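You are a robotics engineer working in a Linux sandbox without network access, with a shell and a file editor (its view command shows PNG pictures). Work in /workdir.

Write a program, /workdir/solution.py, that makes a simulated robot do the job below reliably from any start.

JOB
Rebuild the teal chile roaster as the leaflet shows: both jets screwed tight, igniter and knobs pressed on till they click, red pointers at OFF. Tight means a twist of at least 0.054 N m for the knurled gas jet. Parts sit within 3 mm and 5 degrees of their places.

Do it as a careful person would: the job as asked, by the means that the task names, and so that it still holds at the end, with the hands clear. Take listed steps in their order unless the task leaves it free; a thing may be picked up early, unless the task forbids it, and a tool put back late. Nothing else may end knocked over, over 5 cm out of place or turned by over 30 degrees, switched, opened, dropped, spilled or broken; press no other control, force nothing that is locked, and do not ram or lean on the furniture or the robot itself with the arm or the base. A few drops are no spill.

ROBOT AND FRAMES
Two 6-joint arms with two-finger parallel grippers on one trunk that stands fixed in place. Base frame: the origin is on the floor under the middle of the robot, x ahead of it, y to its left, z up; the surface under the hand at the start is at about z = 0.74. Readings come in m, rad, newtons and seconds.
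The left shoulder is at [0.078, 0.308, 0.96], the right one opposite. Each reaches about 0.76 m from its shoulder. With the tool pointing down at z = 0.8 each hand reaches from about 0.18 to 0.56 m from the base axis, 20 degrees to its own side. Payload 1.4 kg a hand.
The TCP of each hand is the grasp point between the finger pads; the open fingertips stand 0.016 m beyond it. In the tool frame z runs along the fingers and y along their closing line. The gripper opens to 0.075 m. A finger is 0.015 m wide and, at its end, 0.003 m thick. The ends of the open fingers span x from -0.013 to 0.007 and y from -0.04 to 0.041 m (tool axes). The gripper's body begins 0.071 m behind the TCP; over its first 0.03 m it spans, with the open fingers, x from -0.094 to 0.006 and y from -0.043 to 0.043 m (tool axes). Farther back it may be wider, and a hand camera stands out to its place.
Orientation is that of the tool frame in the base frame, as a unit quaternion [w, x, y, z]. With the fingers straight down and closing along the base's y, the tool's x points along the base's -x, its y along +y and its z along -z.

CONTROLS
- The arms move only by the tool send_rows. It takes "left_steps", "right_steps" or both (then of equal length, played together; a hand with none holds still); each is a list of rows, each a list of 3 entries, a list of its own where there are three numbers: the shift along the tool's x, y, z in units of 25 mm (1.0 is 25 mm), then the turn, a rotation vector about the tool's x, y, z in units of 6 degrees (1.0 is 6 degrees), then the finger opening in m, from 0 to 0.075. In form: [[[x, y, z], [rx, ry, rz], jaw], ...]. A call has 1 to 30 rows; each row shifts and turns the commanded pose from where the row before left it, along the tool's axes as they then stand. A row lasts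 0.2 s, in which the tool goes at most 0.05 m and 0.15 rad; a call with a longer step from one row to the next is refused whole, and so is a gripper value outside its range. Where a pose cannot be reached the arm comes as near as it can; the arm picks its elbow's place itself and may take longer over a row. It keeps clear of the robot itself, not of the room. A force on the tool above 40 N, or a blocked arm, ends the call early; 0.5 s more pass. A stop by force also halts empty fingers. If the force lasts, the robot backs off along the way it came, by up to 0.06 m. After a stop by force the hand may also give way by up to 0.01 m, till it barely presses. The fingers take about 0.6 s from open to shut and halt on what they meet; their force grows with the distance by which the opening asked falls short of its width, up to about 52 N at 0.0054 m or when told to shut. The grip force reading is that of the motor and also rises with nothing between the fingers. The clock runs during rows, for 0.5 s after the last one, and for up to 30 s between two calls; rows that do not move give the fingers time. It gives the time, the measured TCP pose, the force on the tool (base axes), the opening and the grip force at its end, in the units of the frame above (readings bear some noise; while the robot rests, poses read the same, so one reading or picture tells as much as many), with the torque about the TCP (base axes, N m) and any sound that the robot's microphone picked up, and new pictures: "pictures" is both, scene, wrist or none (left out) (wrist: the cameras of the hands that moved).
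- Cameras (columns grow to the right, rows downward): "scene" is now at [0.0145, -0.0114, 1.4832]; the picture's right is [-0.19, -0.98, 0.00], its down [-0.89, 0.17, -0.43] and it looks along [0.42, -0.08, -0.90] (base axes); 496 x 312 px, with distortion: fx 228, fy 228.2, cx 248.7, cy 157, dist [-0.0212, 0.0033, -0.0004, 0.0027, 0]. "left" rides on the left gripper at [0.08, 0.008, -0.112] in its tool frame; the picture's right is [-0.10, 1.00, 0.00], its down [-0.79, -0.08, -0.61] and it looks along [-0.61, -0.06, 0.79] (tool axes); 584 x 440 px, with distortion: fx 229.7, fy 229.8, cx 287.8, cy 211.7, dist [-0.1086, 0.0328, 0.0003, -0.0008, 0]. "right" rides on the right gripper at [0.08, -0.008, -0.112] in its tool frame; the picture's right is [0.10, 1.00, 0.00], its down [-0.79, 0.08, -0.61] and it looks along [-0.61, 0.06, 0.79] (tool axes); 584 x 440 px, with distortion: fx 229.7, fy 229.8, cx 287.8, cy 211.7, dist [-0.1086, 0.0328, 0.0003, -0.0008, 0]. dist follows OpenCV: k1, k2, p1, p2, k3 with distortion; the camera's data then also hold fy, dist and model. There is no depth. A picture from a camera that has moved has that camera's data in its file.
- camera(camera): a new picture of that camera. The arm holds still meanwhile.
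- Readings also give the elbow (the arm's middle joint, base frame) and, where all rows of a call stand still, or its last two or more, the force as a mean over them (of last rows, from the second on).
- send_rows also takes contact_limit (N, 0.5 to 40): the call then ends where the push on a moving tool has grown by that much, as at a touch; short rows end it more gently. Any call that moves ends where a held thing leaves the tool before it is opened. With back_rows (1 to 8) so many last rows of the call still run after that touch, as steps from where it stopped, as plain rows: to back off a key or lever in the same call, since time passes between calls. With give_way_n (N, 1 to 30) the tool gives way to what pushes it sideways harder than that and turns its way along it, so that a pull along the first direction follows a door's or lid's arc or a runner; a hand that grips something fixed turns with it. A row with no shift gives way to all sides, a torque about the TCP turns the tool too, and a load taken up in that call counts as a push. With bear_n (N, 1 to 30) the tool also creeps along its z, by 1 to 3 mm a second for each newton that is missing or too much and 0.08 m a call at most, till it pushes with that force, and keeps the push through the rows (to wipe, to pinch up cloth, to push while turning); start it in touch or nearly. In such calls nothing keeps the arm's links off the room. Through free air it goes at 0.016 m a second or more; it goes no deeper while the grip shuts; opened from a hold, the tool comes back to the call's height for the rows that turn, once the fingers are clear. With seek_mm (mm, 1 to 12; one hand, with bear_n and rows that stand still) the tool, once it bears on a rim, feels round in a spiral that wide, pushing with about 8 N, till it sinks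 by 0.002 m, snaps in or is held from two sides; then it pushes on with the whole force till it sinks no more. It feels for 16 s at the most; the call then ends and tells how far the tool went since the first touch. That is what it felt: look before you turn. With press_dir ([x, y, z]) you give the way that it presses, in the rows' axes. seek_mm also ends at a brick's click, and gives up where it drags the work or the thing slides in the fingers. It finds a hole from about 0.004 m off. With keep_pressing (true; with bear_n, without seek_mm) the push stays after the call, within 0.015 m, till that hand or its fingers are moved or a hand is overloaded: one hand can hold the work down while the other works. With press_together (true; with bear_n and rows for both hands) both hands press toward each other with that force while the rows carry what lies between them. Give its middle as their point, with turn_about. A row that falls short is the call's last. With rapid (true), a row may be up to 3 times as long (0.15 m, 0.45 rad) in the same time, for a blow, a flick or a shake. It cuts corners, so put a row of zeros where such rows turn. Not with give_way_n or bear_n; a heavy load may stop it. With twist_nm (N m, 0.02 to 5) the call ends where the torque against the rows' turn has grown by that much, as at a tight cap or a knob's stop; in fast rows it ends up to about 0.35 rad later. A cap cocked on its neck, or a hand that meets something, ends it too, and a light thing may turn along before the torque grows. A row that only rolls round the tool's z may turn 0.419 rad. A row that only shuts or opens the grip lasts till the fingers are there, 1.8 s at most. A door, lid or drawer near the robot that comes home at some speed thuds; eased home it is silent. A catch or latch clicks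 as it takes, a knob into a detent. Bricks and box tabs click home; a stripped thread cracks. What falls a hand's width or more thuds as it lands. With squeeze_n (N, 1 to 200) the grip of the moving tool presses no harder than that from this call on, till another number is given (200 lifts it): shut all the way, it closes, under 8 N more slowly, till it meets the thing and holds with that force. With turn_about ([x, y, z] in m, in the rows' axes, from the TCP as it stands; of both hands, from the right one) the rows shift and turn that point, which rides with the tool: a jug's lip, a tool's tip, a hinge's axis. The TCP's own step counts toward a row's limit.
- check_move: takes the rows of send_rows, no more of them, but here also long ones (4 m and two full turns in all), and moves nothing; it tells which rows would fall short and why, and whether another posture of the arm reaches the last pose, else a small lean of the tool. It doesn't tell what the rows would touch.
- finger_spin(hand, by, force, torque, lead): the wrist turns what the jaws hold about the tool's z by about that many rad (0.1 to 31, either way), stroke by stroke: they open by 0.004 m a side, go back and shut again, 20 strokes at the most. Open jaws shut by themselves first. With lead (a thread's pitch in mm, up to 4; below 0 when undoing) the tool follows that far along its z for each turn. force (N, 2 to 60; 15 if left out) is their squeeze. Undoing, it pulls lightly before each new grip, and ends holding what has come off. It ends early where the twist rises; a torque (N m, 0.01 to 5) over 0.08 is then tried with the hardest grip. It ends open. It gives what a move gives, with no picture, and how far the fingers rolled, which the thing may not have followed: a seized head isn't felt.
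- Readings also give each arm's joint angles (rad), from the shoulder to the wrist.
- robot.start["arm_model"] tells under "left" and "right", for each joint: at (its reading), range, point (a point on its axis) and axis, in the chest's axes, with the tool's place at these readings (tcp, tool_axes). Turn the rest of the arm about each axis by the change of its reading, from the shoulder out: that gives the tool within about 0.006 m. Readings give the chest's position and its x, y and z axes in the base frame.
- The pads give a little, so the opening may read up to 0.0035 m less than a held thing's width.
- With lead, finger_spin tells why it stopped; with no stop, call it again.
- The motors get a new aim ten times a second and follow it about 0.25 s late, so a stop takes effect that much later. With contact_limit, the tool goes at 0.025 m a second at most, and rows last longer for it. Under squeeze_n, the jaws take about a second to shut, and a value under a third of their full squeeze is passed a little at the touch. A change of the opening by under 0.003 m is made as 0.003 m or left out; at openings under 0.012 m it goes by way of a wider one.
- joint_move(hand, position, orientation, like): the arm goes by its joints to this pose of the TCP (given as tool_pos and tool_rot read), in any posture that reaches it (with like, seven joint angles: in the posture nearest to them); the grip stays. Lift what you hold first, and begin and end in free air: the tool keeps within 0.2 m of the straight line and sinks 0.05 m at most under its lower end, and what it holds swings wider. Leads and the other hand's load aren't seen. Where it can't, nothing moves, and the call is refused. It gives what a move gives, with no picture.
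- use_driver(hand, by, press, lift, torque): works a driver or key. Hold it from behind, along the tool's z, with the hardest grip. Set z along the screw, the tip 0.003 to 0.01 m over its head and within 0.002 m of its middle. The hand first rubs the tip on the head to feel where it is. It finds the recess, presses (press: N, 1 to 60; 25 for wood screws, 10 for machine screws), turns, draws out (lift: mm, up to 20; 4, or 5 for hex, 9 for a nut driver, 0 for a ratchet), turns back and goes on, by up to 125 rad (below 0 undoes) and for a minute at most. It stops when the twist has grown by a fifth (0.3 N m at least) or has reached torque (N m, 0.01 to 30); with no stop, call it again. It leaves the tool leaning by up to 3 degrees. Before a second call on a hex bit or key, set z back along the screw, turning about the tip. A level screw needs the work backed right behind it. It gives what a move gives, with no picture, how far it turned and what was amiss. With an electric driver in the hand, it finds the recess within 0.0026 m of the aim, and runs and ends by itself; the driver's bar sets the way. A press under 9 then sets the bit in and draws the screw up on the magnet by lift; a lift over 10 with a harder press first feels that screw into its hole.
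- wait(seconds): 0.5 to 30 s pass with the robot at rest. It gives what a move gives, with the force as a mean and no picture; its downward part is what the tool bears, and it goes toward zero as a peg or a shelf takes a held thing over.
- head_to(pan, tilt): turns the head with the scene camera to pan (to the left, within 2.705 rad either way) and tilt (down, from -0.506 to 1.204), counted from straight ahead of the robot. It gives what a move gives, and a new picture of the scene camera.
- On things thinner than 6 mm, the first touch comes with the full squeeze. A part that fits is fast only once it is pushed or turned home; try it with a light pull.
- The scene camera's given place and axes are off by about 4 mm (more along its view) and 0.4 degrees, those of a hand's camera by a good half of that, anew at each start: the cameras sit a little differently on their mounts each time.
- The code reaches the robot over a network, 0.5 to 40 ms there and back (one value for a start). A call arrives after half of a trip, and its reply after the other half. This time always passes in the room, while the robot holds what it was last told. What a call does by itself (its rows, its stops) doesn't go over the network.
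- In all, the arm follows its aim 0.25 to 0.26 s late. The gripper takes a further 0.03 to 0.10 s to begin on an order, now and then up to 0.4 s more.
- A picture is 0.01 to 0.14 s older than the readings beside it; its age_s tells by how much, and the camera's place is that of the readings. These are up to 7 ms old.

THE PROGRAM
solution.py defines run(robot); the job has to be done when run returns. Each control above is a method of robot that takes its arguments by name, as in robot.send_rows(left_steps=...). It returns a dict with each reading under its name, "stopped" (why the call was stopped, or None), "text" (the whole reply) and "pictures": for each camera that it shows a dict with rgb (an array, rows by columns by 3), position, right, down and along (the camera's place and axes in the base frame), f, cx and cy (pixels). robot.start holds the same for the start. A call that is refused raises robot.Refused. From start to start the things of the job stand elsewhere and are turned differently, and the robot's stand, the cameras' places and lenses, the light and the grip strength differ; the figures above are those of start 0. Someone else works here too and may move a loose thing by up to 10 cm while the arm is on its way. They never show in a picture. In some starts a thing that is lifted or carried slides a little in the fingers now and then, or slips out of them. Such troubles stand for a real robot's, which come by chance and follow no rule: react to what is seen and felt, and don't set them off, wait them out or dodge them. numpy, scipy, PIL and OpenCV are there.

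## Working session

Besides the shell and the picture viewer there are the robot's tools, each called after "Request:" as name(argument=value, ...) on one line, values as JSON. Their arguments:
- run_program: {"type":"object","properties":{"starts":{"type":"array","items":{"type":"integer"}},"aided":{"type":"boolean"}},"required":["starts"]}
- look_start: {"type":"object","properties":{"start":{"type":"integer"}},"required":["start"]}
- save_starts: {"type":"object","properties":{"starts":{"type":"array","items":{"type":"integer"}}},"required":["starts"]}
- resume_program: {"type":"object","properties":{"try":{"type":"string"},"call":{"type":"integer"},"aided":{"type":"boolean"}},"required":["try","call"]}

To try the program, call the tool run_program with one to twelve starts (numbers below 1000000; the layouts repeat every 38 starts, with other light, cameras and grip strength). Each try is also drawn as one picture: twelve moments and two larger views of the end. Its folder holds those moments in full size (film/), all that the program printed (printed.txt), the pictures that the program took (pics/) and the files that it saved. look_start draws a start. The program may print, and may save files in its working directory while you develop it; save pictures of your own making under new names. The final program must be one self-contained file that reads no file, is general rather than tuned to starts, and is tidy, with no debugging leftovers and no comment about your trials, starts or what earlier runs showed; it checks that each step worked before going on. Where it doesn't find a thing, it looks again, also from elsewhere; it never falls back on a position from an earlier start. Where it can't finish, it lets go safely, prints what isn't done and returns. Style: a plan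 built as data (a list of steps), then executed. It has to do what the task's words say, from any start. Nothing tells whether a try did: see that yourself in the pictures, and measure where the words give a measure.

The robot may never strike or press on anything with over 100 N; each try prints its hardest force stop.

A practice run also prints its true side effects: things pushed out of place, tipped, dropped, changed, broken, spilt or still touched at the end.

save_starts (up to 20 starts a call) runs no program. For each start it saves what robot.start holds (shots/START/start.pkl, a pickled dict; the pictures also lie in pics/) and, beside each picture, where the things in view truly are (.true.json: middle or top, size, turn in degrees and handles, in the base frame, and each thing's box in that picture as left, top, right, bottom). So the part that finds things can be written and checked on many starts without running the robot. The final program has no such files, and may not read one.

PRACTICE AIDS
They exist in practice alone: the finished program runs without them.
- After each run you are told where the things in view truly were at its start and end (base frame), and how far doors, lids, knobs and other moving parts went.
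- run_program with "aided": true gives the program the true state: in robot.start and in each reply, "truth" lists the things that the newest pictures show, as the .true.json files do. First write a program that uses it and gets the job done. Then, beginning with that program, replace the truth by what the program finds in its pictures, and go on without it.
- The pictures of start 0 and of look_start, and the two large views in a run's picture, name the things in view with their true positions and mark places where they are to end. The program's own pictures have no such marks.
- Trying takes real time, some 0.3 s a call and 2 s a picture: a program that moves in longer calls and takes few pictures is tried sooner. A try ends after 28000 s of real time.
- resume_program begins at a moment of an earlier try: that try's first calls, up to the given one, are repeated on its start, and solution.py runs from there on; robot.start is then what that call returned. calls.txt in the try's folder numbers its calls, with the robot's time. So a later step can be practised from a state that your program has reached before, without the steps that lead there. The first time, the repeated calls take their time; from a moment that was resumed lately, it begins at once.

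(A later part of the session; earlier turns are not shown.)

View /workdir/v/a.png

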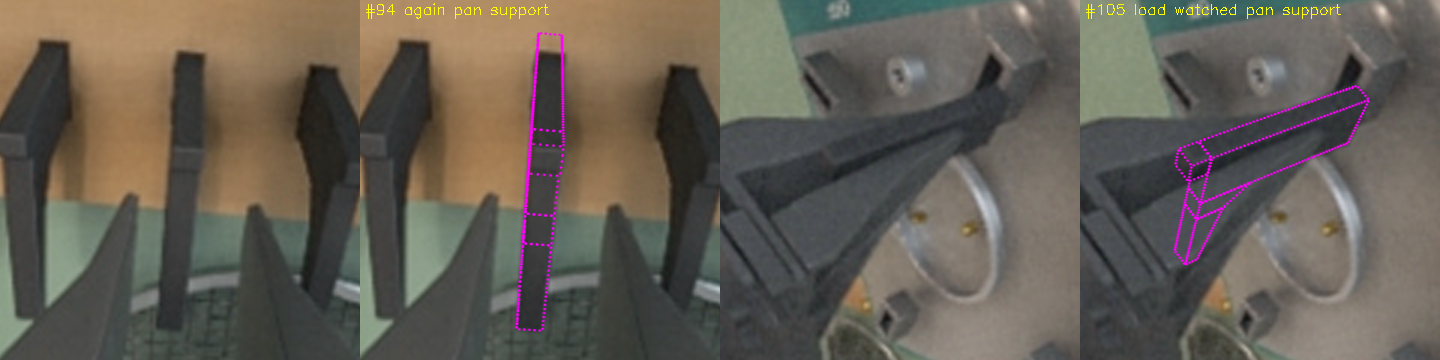

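```bash
cd /workdir; wc -l src/*; cat solution.py; cat src/70_arm.py
```

```text
    4 src/05_dev.py
   84 src/10_geometry.py
   45 src/20_arm.py
  174 src/30_solids.py
  198 src/40_vision.py
   80 src/50_roaster.py
   59 src/51_hand.py
   87 src/52_models.py
  151 src/54_parts.py
   87 src/60_calibration.py
  176 src/70_arm.py
  312 src/80_bench.py
  112 src/82_route.py
  347 src/84_skills.py
   31 src/90_plan.py
   77 src/95_run.py
 2024 total
import sys; sys.path.insert(0,'/workdir/tools')
from dr import *
def watch(b,arm,accept=True):
    w,guess,kind=b.other(arm),arm.pose@arm.held,arm.load.kind
    side=np.sign(SHOULDER[w.side][1])
    shot=b.look(w,guess[:3,3],240,(0.3,-side,-1))
    hand=arm.pose; lever=np.eye(6); lever[:3,3:]=np.cross(np.eye(3),(arm.held-PADS)[:3,3]).T; lever=np.kron(np.eye(2),hand[:3,:3])@lever
    doubt=lever@np.diag(np.r_[3,0.1,3,np.radians([0.1,3,0.1])]**2)@lever.T
    fit=best_nearby(lambda s: fit_edges(shot,kind,guess,doubt,(6,4,3,2,2),s),guess)
    core.note('load watched '+kind.name,shot,kind,fit,twist(inv(hand)@fit.pose,arm.held),norm(shot.eye-guess[:3,3]))
    if accept and fit.score>0.5: arm.held=inv(hand)@fit.pose
def body(b):
    for work in (get_bearings,bring_roaster,Bench.survey_parts): core.persist(b,work)
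    step=PLAN[10]; fetch(b,step); arm=b.carrier; st=step.seat
    def hand(h=0,s=(0,0)): return b.roaster@st@at(*s,h)@inv(arm.held)
    def own():
        keep=arm.held; measure_load(arm,b.shoot(arm)); arm.held=keep
    b.move(arm,hand(28,(0,17))); arm.settle(hand(28,(0,17)),tries=1); own(); watch(b,arm)
    def attempt(s,seek):
        arm.settle(hand(20,s),0.5,4,arm.held[:3,3]); off=lambda: (inv(b.roaster@st)@arm.pose@arm.held)[:3,3]
        o=off()
        if seek:
            arm.line(hand(16,s),10); o1=off()
            r=arm.robot.send_rows(**{arm.side+'_steps':[[[0,0,0],[0,0,0],0.0]]*2},bear_n=6,seek_mm=5); arm.take(r); o2=off(); arm.anchor()
            say('SEEK',s,o,o1,o2,off(),r['time_s'])
        else:
            d=core.lower(arm,hand(0,s)); say('TRY',s,o,off())
        arm.weight=0.6; arm.relax(); arm.line(raised(arm.pose,26-off()[2]))
    for s in [(0,0),(1.5,0),(-1.5,0),(3,0),(-3,0),(0,1.5),(0,-1.5),(0,2.5),(0,-2.5)]: attempt(s,False)
    arm.settle(hand(28,(0,17)),tries=1); own(); watch(b,arm)
    for s in [(3.5,0),(-3.5,0),(0,3),(2.5,-2.5)]:
        attempt(s,True); arm.settle(hand(28,(0,17)),tries=1); b.shoot(arm); watch(b,arm)
def run(robot): go(robot,body)
# ------------------------------------------------------------------ an arm

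TRAVEL_HEIGHT = 845.0    # nothing of the hand or its load goes lower between two places
EASY_BEND = 0.85         # an elbow that is bent less reads badly and may stall
TRUNK = (170, 860)       # the hand is kept ahead of this x or above this z
DITHER = np.outer([1, -0.85, 0.7, -0.55, 0.4, -0.25, 0.1, 0], [12, 16, -16, 16, 16, 16]) / 1000


class Arm:
    """Moves one arm between true poses, through its joint angles."""

    def __init__(self, robot, side, calibration):
        self.robot, self.side, self.calibration = robot, side, calibration
        self.take(robot.start)
        self.mount = inv(forward(side, self.q)[0]) @ camera_pose(robot.start["pictures"][side])
        self.lens_shift = np.zeros(3)
        self.command = self.q     # the joint angles last asked for
        self.bias = np.zeros(6)   # by how much they lead the readings at rest
        self.jaw = 75.0           # the opening asked for
        self.load = None          # the part in the hand
        self.hold = None          # the grip that holds it
        self.held = np.eye(4)     # its pose in the tool frame
        self.weight = 0.0         # how much of it the arm bears
        self.clicks = 0

    def take(self, reply):
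        read = frame(1000 * np.array(reply[self.side + "_tool_pos"]))
        w, x, y, z = reply[self.side + "_tool_rot"]
        read[:3, :3] = Rotation.from_quat([x, y, z, w]).as_matrix()
        self.reply, self.q = reply, inverse(self.side, read)
        self.width = 1000 * reply[self.side + "_width"]

    @property
    def pose(self):
        return self.calibration.pose(self.side, self.q)

    def heading(self, point):
        return np.degrees(np.arctan2(*(point - SHOULDER[self.side])[1::-1]))

    def angles(self, poses, least_bend=LOW[2]):
        return self.calibration.angles(self.side, poses, least_bend)

    def strain(self, poses):
        """A cost for each pose that grows near the arm's limits and is infinite beyond them."""
        q = self.angles(poses, 0.0)
        margin = np.minimum(q - LOW, HIGH - q).min(-1)
        bend = np.minimum(q[..., 2], inverse(self.side, poses)[..., 2])
        room = (carry(poses, HAND_CORNERS)[..., ::2] - TRUNK).max(-1).min(-1)
        cost = (100 * np.maximum(0, 1.05 - bend) ** 2 + 300 * np.maximum(0, 0.22 - margin) ** 2
                + 0.1 * np.maximum(0, 25 - room) ** 2 + 20 * np.maximum(0, -2.0 - q[..., 1]))
        return np.where((margin > 0.03) & (bend > LOW[2]) & (room > 5), cost, np.inf)

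    def aim(self, pose, force=(0, 0, 0), least_bend=LOW[2]):
        """The joint angles to ask for, for the hand to carry its load at a pose and push so."""
        q = np.clip(self.angles(pose, least_bend), LOW, HIGH)
        lift = np.array([0, 0, self.weight])
        wrench = np.r_[lift + force, np.cross(pose[:3, :3] @ self.held[:3, 3], lift)]
        return q + self.bias + forward(self.side, q)[1].T @ wrench / STIFFNESS

    def play(self, path, **options):
        """Send one row for each set of joint angles."""
        path, fell_short = np.clip(path, LOW - 0.03, HIGH + 0.01), False
        for piece in np.split(path, range(30, len(path), 30)):
            poses = np.array([forward(self.side, q)[0] for q in (self.command, *piece)])
            steps = inv(poses[:-1]) @ poses[1:]
            turns = Rotation.from_matrix(steps[:, :3, :3]).as_rotvec(degrees=True)
            rows = [[shift.tolist(), turn.tolist(), self.jaw / 1000]
                    for shift, turn in zip(steps[:, :3, 3] / 25, turns / 6)]
            self.take(self.robot.send_rows(**{self.side + "_steps": rows}, **options))
            self.command = self.q if self.reply["stopped"] else piece[-1]
            self.clicks += any(sound in self.reply["text"] for sound in ("snap", "click"))
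            fell_short |= "out of reach" in self.reply["text"]
            if self.reply["stopped"]:
                raise Trouble(f"the {self.side} arm stopped: {self.reply['stopped']}")
        if fell_short:
            self.anchor()

    def anchor(self):
        """Command the pose where the hand is, since rows that fell short leave the command unknown."""
        position, orientation, like = (self.reply[f"{self.side}_{name}"]
                                       for name in ("tool_pos", "tool_rot", "joint angles"))
        self.command = self.q
        self.take(self.robot.joint_move(hand=self.side, position=position, orientation=orientation, like=like))

    def paced(self, path, pace):
        """Rows through these joint angles at up to so many mm a row, easing in and out."""
        path = np.array([self.command, *path])
        poses = [forward(self.side, q)[0] for q in path]
        steps = np.array([twist(b, a) for a, b in zip(poses, poses[1:])])
        costs = np.max([norm(steps[:, :3]), 320 * norm(steps[:, 3:]),
                        250 * abs(np.diff(path, axis=0)).max(1)], 0) / pace
        marks = np.r_[0, np.cumsum(costs + 1e-6)]
        count = int(np.ceil(marks[-1])) + 2
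        speeds = np.minimum(1, np.minimum(np.arange(count), np.arange(count)[::-1]) * 0.4 + 0.3)
        times = np.cumsum(speeds) / speeds.sum() * marks[-1]
        return np.transpose([np.interp(times, marks, joint) for joint in path.T])

    def follow(self, path, pace=40.0):
        self.play(self.paced(path, pace))

    def straight(self, start, end):
        """Joint angles along a line. Where it rises, the elbow is not stretched further."""
        lower = min(start, end, key=lambda pose: pose[2, 3])
        upright = norm(twist(end, start)[:2]) < 3
        least_bend = min(EASY_BEND, self.angles(lower)[2] - 0.15) if upright else 0
        step = twist(end, start)
        count = int(max(norm(step[:3]) / 15, norm(step[3:]) / 0.06)) + 1
        return [self.aim(nudge(start, step * k / count), least_bend=max(LOW[2], least_bend))
                for k in range(1, count + 1)]

    def line(self, pose, pace=25.0):
        self.follow(self.straight(self.pose, pose), pace)

    def outline(self):
        """Points on the hand and its load, in the tool frame."""
        load = [carry(self.held, self.load.kind.surface)] if self.load else []
        return np.vstack([*hand_points(round(self.width)), *load])

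    def travel(self, pose, relief):
        """Go straight up, across above everything on the way, and straight down to the pose."""
        points, floor = self.outline(), TRAVEL_HEIGHT

        def aloft(T):
            return raised(T, max(0, floor - carry(T, points)[:, 2].min()))

        def eased(T):
            return self.calibration.pose(self.side, self.angles(aloft(T), EASY_BEND))

        for floor in np.arange(floor, 1000, 12):
            q0, q1 = self.angles(eased(self.pose)), self.angles(eased(pose))
            across = np.array([eased(self.calibration.pose(self.side, q))
                               for q in np.linspace(q0, q1, int(abs(q1 - q0).max() / 0.05) + 2)])
            if relief.clearance(across, points, 22).min() > 20:
                break
        self.follow(self.straight(self.pose, aloft(self.pose)) + [self.aim(T) for T in across]
                    + self.straight(aloft(pose), pose))

    def settle(self, pose, within=0.6, tries=4, point=(0, 0, 0)):
        """Shake the joints' friction off and correct until a point of the hand is in place."""
        for k in range(tries):
            self.play(self.aim(pose) + DITHER if k else
                      [*self.paced([self.aim(pose)], 20)[:-1], *self.aim(pose) + DITHER])
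            lag = np.clip(self.angles(pose), LOW, HIGH) - self.q
            self.bias = np.clip(self.bias + (0.5 if k else 0.8) * lag, -0.08, 0.08)
            error = carry(pose, point) - carry(self.pose, point)
            if norm(error[:2]) < within and abs(error[2]) < 2 * within:
                break

    def relax(self):
        """Stop pushing and carrying, so that the arm does not spring when it lets go."""
        self.weight = 0.0
        self.follow([self.q + self.bias], 20)

    def grip(self, opening, **options):
        self.jaw = float(np.clip(opening, 0, 75))
        self.play([self.command], **options)

    def shoot(self, bodies):
        picture = self.robot.camera(camera=self.side)["pictures"][self.side]
        self.q = inverse(self.side, camera_pose(picture) @ inv(self.mount))
        self.calibration.moved_to(self.side, self.q)
        shot = Shot(picture, None)
        self.locate(shot, bodies)
        return shot

    def locate(self, shot, bodies):
        """Give a shot the camera's pose and the bodies in view, as they are known by now."""
        hand = self.pose
        shot.pose = hand @ frame(self.lens_shift) @ self.mount
        shot.bodies = [(hand_shape(round(self.width)), hand), *bodies]

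    def spread_at(self, point):
        """The covariance with which the camera tells the pose of a thing at this point."""
        return self.calibration.spread(self.calibration.sensitivity(self.side, self.q, point))
```

```bash
cd /workdir; cat src/80_bench.py
```

```text
# --------------------------------------------------------------- the bench

TABLE_PLACES = grid((490, 0), (330, 570), 3).reshape(-1, 3)
VIEW_ATTITUDES = np.array([hand_pose((0, 0, 0), yaw, lean) @ at(0, 0, 0, roll)
                           for yaw in range(-75, 76, 25) for lean in range(0, 61, 5)
                           for roll in range(-90, 91, 30)])


class Bench:
    """Both arms, and what their cameras have told about the things on the table."""

    def __init__(self, robot):
        self.robot, self.calibration = robot, Calibration()
        self.arms = [Arm(robot, side, self.calibration) for side in SHOULDER]
        self.loose = []     # parts that lie about
        self.fitted = []    # steps whose parts sit on their seats
        self.last_place = {}    # where each kind of part was last known to be
        self.surveyed = False    # whether the roaster has been looked for since it was last seen

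    @property
    def roaster(self):
        return self.calibration.place(ROASTER)

    @property
    def carrier(self):
        """The arm that holds a part, if any does."""
        return next((arm for arm in self.arms if arm.load), None)

    def fixtures(self, without=None):
        return ([(landmark.shape, self.calibration.place(landmark)) for landmark in LANDMARKS]
                + [(step.kind.shape, self.roaster @ step.seat) for step in self.fitted
                   if step is not without])

    def bodies(self, without=None):
        poses = {part: part.pose for part in self.loose}
        poses.update({arm.load: arm.pose @ arm.held for arm in self.arms if arm.load})
        return self.fixtures(without) + [(part.kind.shape, pose) for part, pose in poses.items()
                                         if part is not without]

    def around(self, arm, without=None):
        """What lies in an arm's view or way. That includes the other hand while it holds something."""
        other = self.other(arm)
        hand = [(hand_shape(round(other.width)), other.pose), (CAMERA_BODY, other.pose)]
        return self.bodies(without) + (hand if other.load else [])

    def relief(self, without=None, arm=None):
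        bodies = self.around(arm, arm.load) if arm else self.bodies(without)
        return Relief([*bodies, (KEEP_OUT, self.calibration.place(BOARD))])

    def free_seats(self, kind):
        return [self.roaster @ step.seat for step in PLAN
                if step.kind is kind and step not in self.fitted]

    def homes(self, kind):
        return [self.calibration.place(STAND) @ home for home in kind.homes]

    def other(self, arm):
        return self.arms[arm is self.arms[0]]

    def nearer_arm(self, point):
        return min(self.arms, key=lambda arm: norm(point - SHOULDER[arm.side]))

    # Moving the cameras

    def park(self, arm):
        sign = np.sign(SHOULDER[arm.side][1])
        pose = hand_pose((250, 450 * sign, 960), 40 * sign, 10)
        if norm(arm.pose[:3, 3] - pose[:3, 3]) > 60:
            arm.travel(pose, self.relief(arm=arm))

    def move(self, arm, pose):
        """Bring an arm to a pose. The other one makes way, unless it holds something to be seen."""
        if not self.other(arm).load:
            self.park(self.other(arm))
        arm.travel(pose, self.relief(arm=arm))

    def viewpoint(self, arm, point, distance, direction):
        """A pose from which the hand camera sees a point past the fingers, about so."""
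        attitudes = at(0, 0, 0, arm.heading(point)) @ VIEW_ATTITUDES
        sights = attitudes[:, :3, :3] @ (-0.27, 0, 0.96)
        slant = np.degrees(np.arccos(np.clip(sights @ direction / norm(direction), -1, 1)))
        relief, points, options = self.relief(arm=arm), arm.outline(), []
        for back in (0, 30, 60, 120):
            poses = attitudes.copy()
            poses[:, :3, 3] = point - (distance + back) * sights - poses[:, :3, :3] @ arm.mount[:3, 3]
            cost = slant + 0.15 * back + 3 * arm.strain(poses) + 3 * norm(arm.angles(poses) - arm.q)
            cost[relief.clearance(poses, points, 22) < 20] = np.inf
            options.append((cost.min(), poses[cost.argmin()]))
        cost, pose = min(options, key=lambda option: option[0])
        if cost == np.inf:
            raise Unseen("no view of the place can be reached")
        return pose

    def look(self, arm, point, distance, direction=(0, 0, -1)):
        if not arm.load:
            arm.jaw = 75.0
        self.move(arm, self.viewpoint(arm, point, distance, np.array(direction)))
        arm.play([arm.command])
        return self.shoot(arm)

    def shoot(self, arm):
        """Take a picture and correct the calibration by the landmarks in it."""
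        shot = arm.shoot(self.around(arm))
        shot.landmarks = [landmark for landmark in LANDMARKS if self.sight(arm, shot, landmark)]
        self.surveyed &= ROASTER not in shot.landmarks
        return shot

    # Landmarks

    def sight(self, arm, shot, landmark, reach=0):
        """Measure a landmark where it is expected, or up to so far from there."""
        calibration = self.calibration
        calibration.doubt(landmark, 0.15, 0.04)
        expected = calibration.place(landmark)
        H = calibration.sensitivity(arm.side, arm.q, expected[:3, 3], landmark)
        doubt = calibration.spread(H)
        try:
            fits = [fit_edges(shot, landmark, expected, 4 * doubt, (6, 4, 2, 2))]
            if fits[0].score < 0.65:
                fits += [fit_edges(shot, landmark, expected, 4 * doubt, (16, 12, 8, 6, 4, 2, 2))]
            if reach and fits[-1].score < 0.55:
                fits += [fit_edges(shot, landmark, guess, 4 * doubt + spread(10, 1, 0.2, 3),
                                   (10, 8, 6, 4, 3, 2, 2))
                         for guess in landmark.candidates(shot, expected, reach, reach / 10,
                                                          range(-9, 10, 3), 5)]
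        except Unseen:
            return False
        fit = max(fits, key=lambda fit: fit.score)
        seen = twist(fit.pose, expected)
        surprise = seen @ inv(doubt) @ seen
        note("sight " + landmark.name, shot, landmark, fit, seen, surprise)
        if fit.score < 0.42 or fit.count < 60 or (surprise > 30 and fit.score < 0.55):
            return False
        if surprise > 30:
            calibration.doubt(landmark, norm(seen[:2]), abs(np.degrees(seen[5])))
        calibration.update(H, seen, fit.information / (4 if landmark is ROASTER else 16))
        arm.locate(shot, self.around(arm))
        return True

    def survey_roaster(self, arm):
        for distance, direction in ((240, (0, 0, -1)), (320, (0, 0, -1)), (220, (1, 0, -2))):
            shot = self.look(arm, carry(self.roaster, (-30, 0, 0)), distance, direction)
            if ROASTER in shot.landmarks or self.sight(arm, shot, ROASTER, 55):
                self.surveyed = True
                return
        self.find_landmarks()
        raise Trouble("the roaster was not where it had been")

    def find_landmarks(self):
        """Find the roaster, the board and the stand with the head's camera."""
        for arm in self.arms:
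            self.park(arm)
        missing = list(LANDMARKS)
        for pan, tilt in ((0, 0.95), (0.35, 0.85), (-0.35, 0.85)):
            picture = self.robot.head_to(pan=pan, tilt=tilt)["pictures"]["scene"]
            shot = Shot(picture, camera_pose(picture))
            for landmark in list(missing):
                fit = overview(shot, landmark)
                note("overview " + landmark.name, shot, landmark, fit)
                if fit.score > 0.35:
                    self.calibration.put(landmark, fit.pose, 8, 1.5)
                    missing.remove(landmark)
            if not missing:
                return
        raise Trouble(f"the {missing[0].name} is not in sight")

    def place_lens(self, arm):
        """Measure where the hand camera sits, by its own fingers over the bare table."""
        sign = np.sign(SHOULDER[arm.side][1])
        for y in (300, 360, 240):
            self.move(arm, hand_pose((260, y * sign, 910), -90 * sign))
            shot, hand = arm.shoot([]), arm.pose
            fit = fit_edges(shot, Fingers(arm.width), hand, spread(3, 3, 0.01, 0.01), (10, 6, 4, 2, 2))
            note("fingers", shot, None, fit, (inv(fit.pose) @ hand)[:3, 3])
            if fit.score > 0.55:
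                arm.lens_shift += (inv(fit.pose) @ hand)[:3, 3]
                return
        raise Trouble(f"the {arm.side} fingers can't be made out")

    # Parts

    def rest(self, kind, pose):
        """The pose in which a part would lie about here, and whether it would lie level."""
        seats = [seat for seat in self.free_seats(kind) if abs(seat[2, 3] - pose[2, 3]) < 3]
        for home in self.homes(kind) + seats:
            if norm(home[:2, 3] - pose[:2, 3]) < 6 and pose[2, 2] > 0.98:
                return at(*pose[:2, 3], home[2, 3], yaw_of(pose)), True
        if (rest := kind.rest_like(pose)) is not None:
            ground, placed, under = Relief(self.fixtures()), pose @ inv(rest), carry(rest, kind.surface)
            high = ground.height(carry(placed, under[under[:, 2] < 2])).max()
            if abs(high - placed[2, 3]) < 5 and ground.height(circle(placed[:3, 3], 4, 3)).min() > high - 1:
                return at(*placed[:2, 3], high, yaw_of(placed)) @ rest, True
        return pose, False

    def examine(self, arm, shot, kind, pose):
        """Fit a part to a picture, starting from about this pose."""
        def fit(pose, reaches):
            pose, level = self.rest(kind, pose)
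            doubt = spread(6, 0.5, 0.5, 8) if level else spread(6, 3, 8, 8)
            return fit_edges(shot, kind, pose, doubt + arm.spread_at(pose[:3, 3]), reaches)

        return fit(kind.best_turn(shot, fit(pose, (9, 6, 4, 3, 2)).pose)[0], (3, 2, 2))

    def remeasure(self, arm, shot, part):
        """Fit a known part anew, or forget it if the picture does not show it there."""
        fit = best_nearby(lambda pose: self.examine(arm, shot, part.kind, pose), part.pose)
        note("again " + part.kind.name, shot, part.kind, fit)
        if fit.score > 0.45:
            part.pose = self.rest(part.kind, fit.pose)[0]
        else:
            self.forget(part)
        return fit

    def forget(self, part):
        self.loose.remove(part)
        self.last_place[part.kind] = part.pose[:3, 3]

    def missing(self, kind):
        there = self.loose + self.fitted + [arm.load for arm in self.arms if arm.load]
        return kind.count - sum(thing.kind is kind for thing in there)

    def take_stock(self, arm, shot):
        """Measure the known parts in a picture anew, and look for those that are missing."""
        shot.blank(self.fixtures())
        for part in [part for part in self.loose if part.kind.in_view(shot, part.pose, 20)]:
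            self.remeasure(arm, shot, part)
        arm.locate(shot, self.bodies())
        shot.blank(self.bodies())
        for kind in KINDS:
            seats = [seat @ at(0, 0, 0, turn) for seat in self.free_seats(kind) for turn in kind.spare_turns]
            self.admit(arm, shot, kind, self.homes(kind) + seats)
            if self.missing(kind):
                places = self.open_places(shot)
                self.admit(arm, shot, kind, [guess for rest in kind.rests for guess in
                                             kind.guesses(shot, headings(rest, ROUND, 15), places, 4)])

    def open_places(self, shot):
        """Places in a picture where no known part lies."""
        places = TABLE_PLACES.copy()
        places[:, 2] = Relief(self.fixtures()).height(places)
        places = places[(self.relief().height(places) == places[:, 2]) & (norm(places - shot.eye) < 420)]
        return places[shot.inside(shot.project(places))]

    def admit(self, arm, shot, kind, guesses):
        """Take on the missing parts that a picture shows near these guesses, the clearest first."""
        def evidence(fit):
            return fit.score + kind.likeness(shot, fit.pose)[0]

        fits = [self.examine(arm, shot, kind, kind.best_turn(shot, guess)[0]) for guess in guesses
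                if self.missing(kind) and kind.in_view(shot, guess)]
        for fit in sorted(fits, key=evidence, reverse=True):
            note("stock " + kind.name, shot, kind, fit, evidence(fit))
            new = all(norm((part.pose - fit.pose)[:3, 3]) > 10 for part in self.loose if part.kind is kind)
            clear = fit.score > 0.45 and evidence(fit) > kind.enough and kind.best_turn(shot, fit.pose)[1]
            if new and clear and self.missing(kind):
                self.loose.append(Part(kind, self.rest(kind, fit.pose)[0]))
                arm.locate(shot, self.bodies())
                shot.blank([(kind.shape, fit.pose)])

    def survey_parts(self):
        for landmark, x in ((STAND, -20), (STAND, 160), (BOARD, -110), (BOARD, 70)):
            point = carry(self.calibration.place(landmark), (x, 0, 10))
            arm = self.nearer_arm(point)
            self.take_stock(arm, self.look(arm, point, 260))

    def search(self, kind):
        """The loose parts of a kind. If none is known, look over the table, nearest places first."""
        near = self.last_place.get(kind, self.roaster[:3, 3])
        points = grid((460, 0), (220, 420), (220, 210)).reshape(-1, 3) + (0, 0, TABLE + 20)
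        points = [near, *sorted(points, key=lambda point: norm(point - near))]
        while not (parts := [part for part in self.loose if part.kind is kind]):
            if not points:
                raise Trouble(f"no {kind.name} is to be found")
            arm = self.nearer_arm(points[0])
            self.take_stock(arm, self.look(arm, points.pop(0), 260))
        return parts

    def inspect(self, arm, kind, pose):
        """Measure a part on the roaster from two sides. Gives its pose there, if it was seen."""
        doubt, seen = spread(3, 3, 4, 5), False
        for side in (-1, 1):
            middle = carry(self.roaster @ pose, kind.surface.mean(0))
            shot = self.look(arm, middle, 150 + kind.radius, (0.3, 0.8 * side, -1))
            guess = self.roaster @ pose
            fit = best_nearby(lambda start: fit_edges(shot, kind, guess, doubt, (8, 5, 3, 2, 2), start), guess)
            note("inspect " + kind.name, shot, kind, fit)
            if fit.score > 0.4:
                pose, seen = inv(self.roaster) @ fit.pose, True
                doubt = inv(inv(doubt) + fit.information / 4) + spread(0.4, 0.4, 0.4, 0.4)
        return pose if seen else None


def best_nearby(fit_from, pose):
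    """The fit from a pose or, if that one is poor, from a little to the side if that is better."""
    fit = fit_from(pose)
    if fit.score > 0.7:
        return fit
    others = [fit_from(at(*shift, 0) @ pose) for shift in ((5, 0), (-5, 0), (0, 5), (0, -5))]
    return max([fit, *others], key=lambda other: other.score + 0.05 * (other is fit))


def overview(shot, landmark):
    """The best fit of a landmark anywhere in a picture of the whole table."""
    fits = [Fit(None, 0.0, 0, None)]
    for yaw in (0, 180) if landmark is ROASTER else (0,):
        middle = at(520, 0, landmark.level, yaw)
        for rough in landmark.candidates(shot, middle, (200, 420), 12, (-5, 5), 2):
            fits += [fit_edges(shot, landmark, guess, spread(10, 2, 0.5, 5), (6, 4, 3, 2, 2))
                     for guess in landmark.candidates(shot, rough, 16, 4, range(-15, 16, 3), 1)]
    return max(fits, key=lambda fit: fit.score)
```

```bash
cd /workdir; cat src/84_skills.py
```

```text
# --------------------------------------------------------- moving the parts

HOPS = [(0, 0), (1, 0), (-1, 0), (0, 1), (0, -1), (0, 0),
        (2, 0), (-2, 0), (1, 1), (-1, -1), (1, -1), (-1, 1), (0, 0)]


def clear_height(grip, grasp, top):
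    """By how much the fingers have to rise from a grasp to be clear of what they straddle."""
    return top + 9 - carry(grasp, hand_points(grip.opening)[0])[:, 2].min()


def top_of(kind, pose):
    return carry(pose, kind.surface)[:, 2].max()


def hover(bench, arm, grip, pose):
    """Bring the open hand to rest at a pose above a grasp, and take a picture."""
    arm.jaw = grip.opening
    bench.move(arm, pose)
    arm.settle(pose, tries=1)
    return bench.shoot(arm)


def reach_down(arm, grasp, height):
    """Bring the open hand down to a grasp from that height."""
    if norm((grasp - arm.pose)[:2, 3]) > 2:
        arm.settle(raised(grasp, height), 1.5, 2, PADS[:3, 3])
    arm.line(grasp)
    arm.settle(grasp, 0.8, 3, PADS[:3, 3])
    note("reached", twist(arm.pose, grasp))
    if arm.pose[2, 3] > grasp[2, 3] + 4:
        raise Trouble("something is in the fingers' way")


def close_on(arm, grip, grasp, height):
    """Go down to a grasp and take hold. Gives the pose of the still open hand."""
    reach_down(arm, grasp, height)
    reached = arm.pose
    arm.grip(0, squeeze_n=grip.squeeze)
    note("gripped", arm.width, grip.width, twist(arm.pose, grasp))
    if not grip.fits(arm.width):
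        raise Trouble("the fingers did not close on the part")
    return reached


def let_go(arm, grip, height):
    arm.relax()
    arm.grip(grip.opening)
    arm.load = None
    arm.line(raised(arm.pose, height))


def approach(bench, arm, part, grip, grasp):
    """Measure a part anew from above a grasp on it. Gives the hand's pose for it and the height."""
    planned = part.pose @ grasp
    height = clear_height(grip, planned, top_of(part.kind, part.pose))
    pose = bench.remeasure(arm, hover(bench, arm, grip, raised(planned, height)), part).pose @ grasp
    moved = twist(pose, planned)
    if part not in bench.loose or norm(moved[:3]) > 12 or norm(moved[3:]) > 0.25:
        raise Trouble(f"the {part.kind.name} is not where it was")
    return pose, height


def pick(bench, route):
    arm, part, grip = route.arm, route.part, route.grip
    grasp, height = approach(bench, arm, part, grip, route.grasp)
    reached = close_on(arm, grip, grasp, height)
    # The fingers square the part up between them, but not along their faces.
    offset = twist(inv(reached @ PADS) @ grasp @ PADS, np.eye(4)) * (1, 0, 1, 0, 1, 0)
    bench.forget(part)
    arm.load, arm.hold, arm.weight = part, grip, part.kind.weight
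    arm.held = PADS @ nudge(np.eye(4), offset) @ inv(route.grasp @ PADS)
    arm.line(raised(arm.pose, part.kind.lift + 10))


def rake(bench, part):
    """Roll a lying part out into the open, with one fingertip behind it and the other ahead."""
    cost, arm, start, pull = plan_rake(bench, part)
    note("rake", cost, start, pull)
    if cost > 2 * HOPELESS:
        bench.forget(part)
        raise Trouble(f"no finger gets behind the {part.kind.name}")
    start, height = approach(bench, arm, part, RAKE, inv(part.pose) @ start)
    reach_down(arm, start, height)
    arm.line(pull @ start, 4)
    arm.settle(pull @ start, tries=1)
    part.pose = pull @ part.pose
    arm.line(raised(arm.pose, height + 10))
    bench.remeasure(arm, bench.shoot(arm), part)


def fetch(bench, step):
    """Take up the part for a step that is easiest to bring to its seat, or first set it free."""
    route = min((Route(bench, part, step) for part in bench.search(step.kind)),
                key=lambda route: route.cost)
    note("route", route.cost, route.arm.side, route.part.pose, route.part.pose @ route.grasp)
    if route.cost > CRAMPED and tilt_of(route.part.pose) > 80:
        rake(bench, route.part)
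    elif route.cost < HOPELESS:
        pick(bench, route)
    else:
        bench.forget(route.part)
        raise Trouble(f"the {step.kind.name} lies where no hand can take it")


def measure_load(arm, shot):
    """Fit the part in the hand, which may have slid between the pads."""
    if not arm.hold.fits(arm.width):
        raise Trouble(f"the {arm.load.kind.name} is no longer in the hand")
    hand, kind = arm.pose, arm.load.kind
    lever = np.eye(6)
    lever[:3, 3:] = np.cross(np.eye(3), (arm.held - PADS)[:3, 3]).T
    lever = np.kron(np.eye(2), hand[:3, :3]) @ lever
    doubt = lever @ np.diag(np.r_[2, 0.7, 1.2, np.radians([1.5, 3, 2])] ** 2) @ lever.T
    guess = hand @ arm.held
    fit = best_nearby(lambda start: fit_edges(shot, kind, guess, doubt, (9, 6, 4, 3, 2, 2), start), guess)
    note("load " + kind.name, shot, kind, fit, twist(inv(hand) @ fit.pose, arm.held))
    if fit.score > 0.4:
        arm.held = inv(hand) @ fit.pose


def watch_load(bench, arm):
    """Measure the screen with the other hand's camera, since its own hand hides most of it."""
    watcher, guess = bench.other(arm), arm.pose @ arm.held
    side = np.sign(SHOULDER[watcher.side][1])
    if (guess - arm.pose)[1, 3] * side > 50:
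        shot = bench.look(watcher, guess[:3, 3], 270, (0.3, -0.8 * side, -1))
        fit = best_nearby(lambda start: fit_edges(shot, SCREEN, guess, spread(4, 6, 4, 2),
                                                  (12, 9, 6, 4, 3, 2, 2), start), guess)
        note("load watched roasting screen", shot, SCREEN, fit, twist(fit.pose, guess))
        if fit.score > 0.4 and ROASTER in shot.landmarks:
            arm.held = inv(arm.pose) @ fit.pose


def lower(arm, pose):
    """Shake the load down while it sinks, and lean on it a little. Gives the height where it stays."""
    def height():
        return (arm.pose @ arm.held - pose @ arm.held)[2, 3]

    for push, low in ((0, 2), (2.5, 0)):
        before = np.inf
        while low < height() < before - 1.5:
            before = height()
            arm.play(arm.aim(raised(pose, max(0, before - 5)), (0, 0, -push)) + 0.6 * DITHER)
        arm.weight = 0.0
    return height()


def put(bench, arm, station):
    """Set the load down at a pose in the roaster's frame. If it rests too high, try around there."""
    def hand(height=0.0, shift=(0, 0)):
        return at(*shift, height) @ bench.roaster @ station @ inv(arm.held)

    part, kind, depths = arm.load, arm.load.kind, []
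    on_roaster = station[2, 3] > -20
    aside = kind.aside * (bench.roaster @ station)[:2, 1]
    bench.move(arm, hand(kind.lift + 8, aside))
    for hop in HOPS:
        arm.settle(hand(kind.lift + 8, aside), tries=1)
        shot = bench.shoot(arm)
        measure_load(arm, shot)
        if on_roaster and ROASTER not in shot.landmarks and not bench.surveyed:
            raise Unseen("the roaster is not where it was")
        if on_roaster and kind is SCREEN:
            watch_load(bench, arm)
        ahead = (hand() @ arm.held - shot.pose)[:2, 3]
        shift = kind.play * np.array([ahead, ahead[::-1] * (-1, 1)]).T @ hop / norm(ahead)
        arm.settle(hand(kind.lift, shift), 0.5, 4, arm.held[:3, 3])
        note("poised", bench, arm, station, shift)
        depths.append(lower(arm, hand(0, shift)))
        note("lowered", bench, arm, station, depths[-1])
        if not on_roaster or depths[-1] < max(0.55 * kind.rim, max(depths) - 0.7 * kind.rim):
            break
        arm.weight = kind.weight
        arm.line(hand(kind.lift + 8, shift))
    else:
        raise Trouble(f"the {kind.name} does not go into its seat")
    part.pose = arm.pose @ arm.held
    let_go(arm, arm.hold, clear_height(arm.hold, arm.pose, top_of(kind, part.pose)))
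    bench.loose.append(part)
    return part


def confirm(bench, arm, step, part):
    """Look whether a part sits on its seat, and book it so."""
    pose = bench.inspect(arm, step.kind, inv(bench.roaster) @ part.pose)
    if pose is None:
        bench.forget(part)
        raise Trouble(f"the {step.kind.name} is not on its seat")
    off, turn = (pose - step.seat)[:3, 3], wrap(yaw_of(inv(step.seat) @ pose), step.kind.symmetry)
    note("confirm", off, tilt_of(pose), turn)
    part.pose = bench.roaster @ pose
    if norm(off[:2]) > 2.6 or abs(off[2]) > 3 or tilt_of(pose) > step.kind.lean or (
            abs(turn) > 4.5 and step.kind.symmetry != ROUND):
        raise Trouble(f"the {step.kind.name} does not sit right")
    bench.loose.remove(part)
    bench.fitted.append(step)


def deliver(bench, step):
    """Bring the part in the hand to its seat, or to where a hand can take it better."""
    arm = bench.carrier
    route = Route(bench, arm.load, step)
    note("station", route.cost, route.final, route.station)
    station = route.station if route.cost < 2 * HOPELESS else arm.load.pose
    part = put(bench, arm, inv(bench.roaster) @ station)
    if route.final and station is route.station:
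        confirm(bench, arm, step, part)
    else:
        part.pose = bench.rest(part.kind, part.pose)[0]


# ----------------------------------------------------- fastening the parts

SWING = 109.0    # degrees that the wrist rolls to either side


def take_seated(bench, arm, grip, grasp, top):
    """Take hold of something on the roaster, by a grasp and below a top in the roaster's frame."""
    height = clear_height(grip, grasp, top)
    shot = hover(bench, arm, grip, raised(bench.roaster @ grasp, height))
    if ROASTER not in shot.landmarks and not bench.surveyed:
        raise Unseen("the roaster is not where it was")
    close_on(arm, grip, bench.roaster @ grasp, height)
    return height


def screw(bench, step):
    """Screw a jet down in strokes of the wrist, until it holds against three fresh grips running."""
    def grasp(yaw):
        point = carry(bench.roaster @ step.seat, (0, 0, max(0.5, 3 - turned / 360)))
        return pinch(point, arm.heading(point) + yaw)

    def roll(start, angle):
        """Turn clockwise. Gives the twist in N m, as the motor and the joint's lag tell it."""
        arm.play([arm.aim(grasp(yaw)) for yaw in np.linspace(start, start - angle, angle // 8 + 2)[1:]])
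        lag = (arm.command - arm.bias - arm.q)[5]
        return (arm.reply[arm.side + "_torque"][2] + lag * STIFFNESS[5] / 1000) / 2

    def regrip(yaw):
        """Open, roll back if the wrist is near its limit, and close again."""
        arm.relax()
        arm.grip(grip.opening)
        if yaw < 31 - SWING:
            arm.follow([arm.aim(grasp(back)) for back in np.linspace(yaw, SWING, 20)], 46)
            yaw = SWING
        arm.settle(grasp(yaw), 1.2, 2)
        arm.grip(0, squeeze_n=grip.squeeze)
        if not grip.fits(arm.width):
            raise Trouble("the fingers did not close on the jet")
        return yaw

    grip, turned, holds, last_hold = Grip(None, 13.7, 23, 30), 0, 0, 0
    arm = bench.nearer_arm(carry(bench.roaster, step.seat[:3, 3]))
    take_seated(bench, arm, grip, inv(bench.roaster) @ grasp(-20), top_of(JET, step.seat))
    arm.grip(grip.opening)
    idle, yaw = np.mean([roll(start, 20) for start in (-20, -40, -60)]), -80
    while holds < 3:
        if turned > 1700:
            raise Trouble("the jet does not get tight")
        if yaw < 31 - SWING or (holds and last_hold == turned):
            yaw = regrip(yaw)
        angle = 31 if 45 < turned < 1000 and not holds else 8
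        effort = roll(yaw, angle) - idle
        yaw, turned = yaw - angle, turned + angle
        if effort > 0.1:
            holds, last_hold = holds + 1, turned
        elif turned > last_hold + 32:
            holds = 0
        note("screw", turned, effort, idle, arm.width, twist(arm.pose, grasp(yaw)))
    let_go(arm, grip, 25)


def press(bench, step):
    """Push a part home, harder and harder until it clicks."""
    grip, relief = step.kind.grips[-1], bench.relief(without=step)
    grasps = (step.seat @ step.kind.turns[:, None] @ grip.poses).reshape(-1, 4, 4)
    costs = np.array([hand_costs(arm, bench.roaster @ grasps, grip.opening, relief) for arm in bench.arms])
    side, best = np.unravel_index(costs.argmin(), costs.shape)
    arm = bench.arms[side]
    note("press", costs.min(), arm.side, bench.roaster @ grasps[best])
    height = take_seated(bench, arm, grip, grasps[best], top_of(step.kind, step.seat))
    pose, clicks = arm.pose, arm.clicks
    for force in range(8, 37, 4):
        arm.follow([arm.aim(pose, (0, 0, -force))], 15)
        arm.play([arm.command] * 2)
        note("push", force, twist(arm.pose, pose), arm.clicks - clicks)
        if arm.clicks > clicks:
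            return let_go(arm, grip, height)
    raise Trouble(f"the {step.kind.name} does not click")


# ------------------------------------------------------ sliding the roaster

STRETCH = 12.0    # by so much the arm gives before the roaster follows


def drag(arm, shift):
    """Pull what the hand holds along the table, building up the force that it takes."""
    goal, force = frame(shift) @ arm.pose, 9.0
    for _ in range(14):
        left = (goal - arm.pose)[:3, 3] * (1, 1, 0)
        if left @ shift < 8 * norm(shift):
            break
        way = left / norm(left)
        pose = frame(-way * max(0, norm(left) - 20)) @ goal
        arm.follow([arm.aim(pose, way * force + (0, 0, 6))], 15)
        force = np.clip(force + 0.15 * (pose - arm.pose)[:3, 3] @ way, 0, 17)
    note("drag", arm.pose, twist(arm.pose, goal), force, arm.width)


def towing_grasp(bench, arm):
    """A grasp on a fitting on the roaster's middle line, within reach and with room for the pull."""
    sign = -np.sign(SHOULDER[arm.side][1])
    point, yaw, grip = min([((*SOCKET, 1.0), 45 * sign, Grip(None, 18.8, 33)),
                            ((42.6, 0, 0.5), wrap(yaw_of(bench.roaster), 180) + 90 * sign, Grip(None, 4.8, 19))],
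                           key=lambda hold: abs(carry(bench.roaster, hold[0])[0] - 480))
    grasps = pinches(carry(bench.roaster, point), [yaw], range(0, 50, 3))
    cost = arm.strain(grasps) + arm.strain(raised(grasps, 20)) + 0.5 * tilt_of(grasps)
    if cost.min() == np.inf:
        raise Trouble("the roaster is out of reach")
    return grip, inv(bench.roaster) @ grasps[cost.argmin()]


def bring_roaster(bench):
    """Slide the roaster straight in, to where upright hands can work on it."""
    arm = bench.nearer_arm(bench.roaster[:3, 3])
    lane = carry(bench.roaster, (-32, 0, 0))[1]
    goal = 345 if abs(yaw_of(bench.roaster)) < 90 else 320
    for _ in range(6):
        if bench.roaster[0, 3] < goal + 18:
            return
        grip, grasp = towing_grasp(bench, arm)
        take_seated(bench, arm, grip, grasp, 9)
        start = arm.pose
        try:
            drag(arm, np.array([max(-100, goal - bench.roaster[0, 3]) - STRETCH,
                                np.clip(lane - start[1, 3], -10, 10), 0]))
            arm.relax()
        finally:
            bench.calibration.put(ROASTER, frame((arm.pose - start)[:3, 3]) @ bench.roaster, 6, 3)
        let_go(arm, grip, 35)
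        if ROASTER not in bench.shoot(arm).landmarks:
            bench.survey_roaster(arm)
    raise Trouble("the roaster does not come within reach")
```

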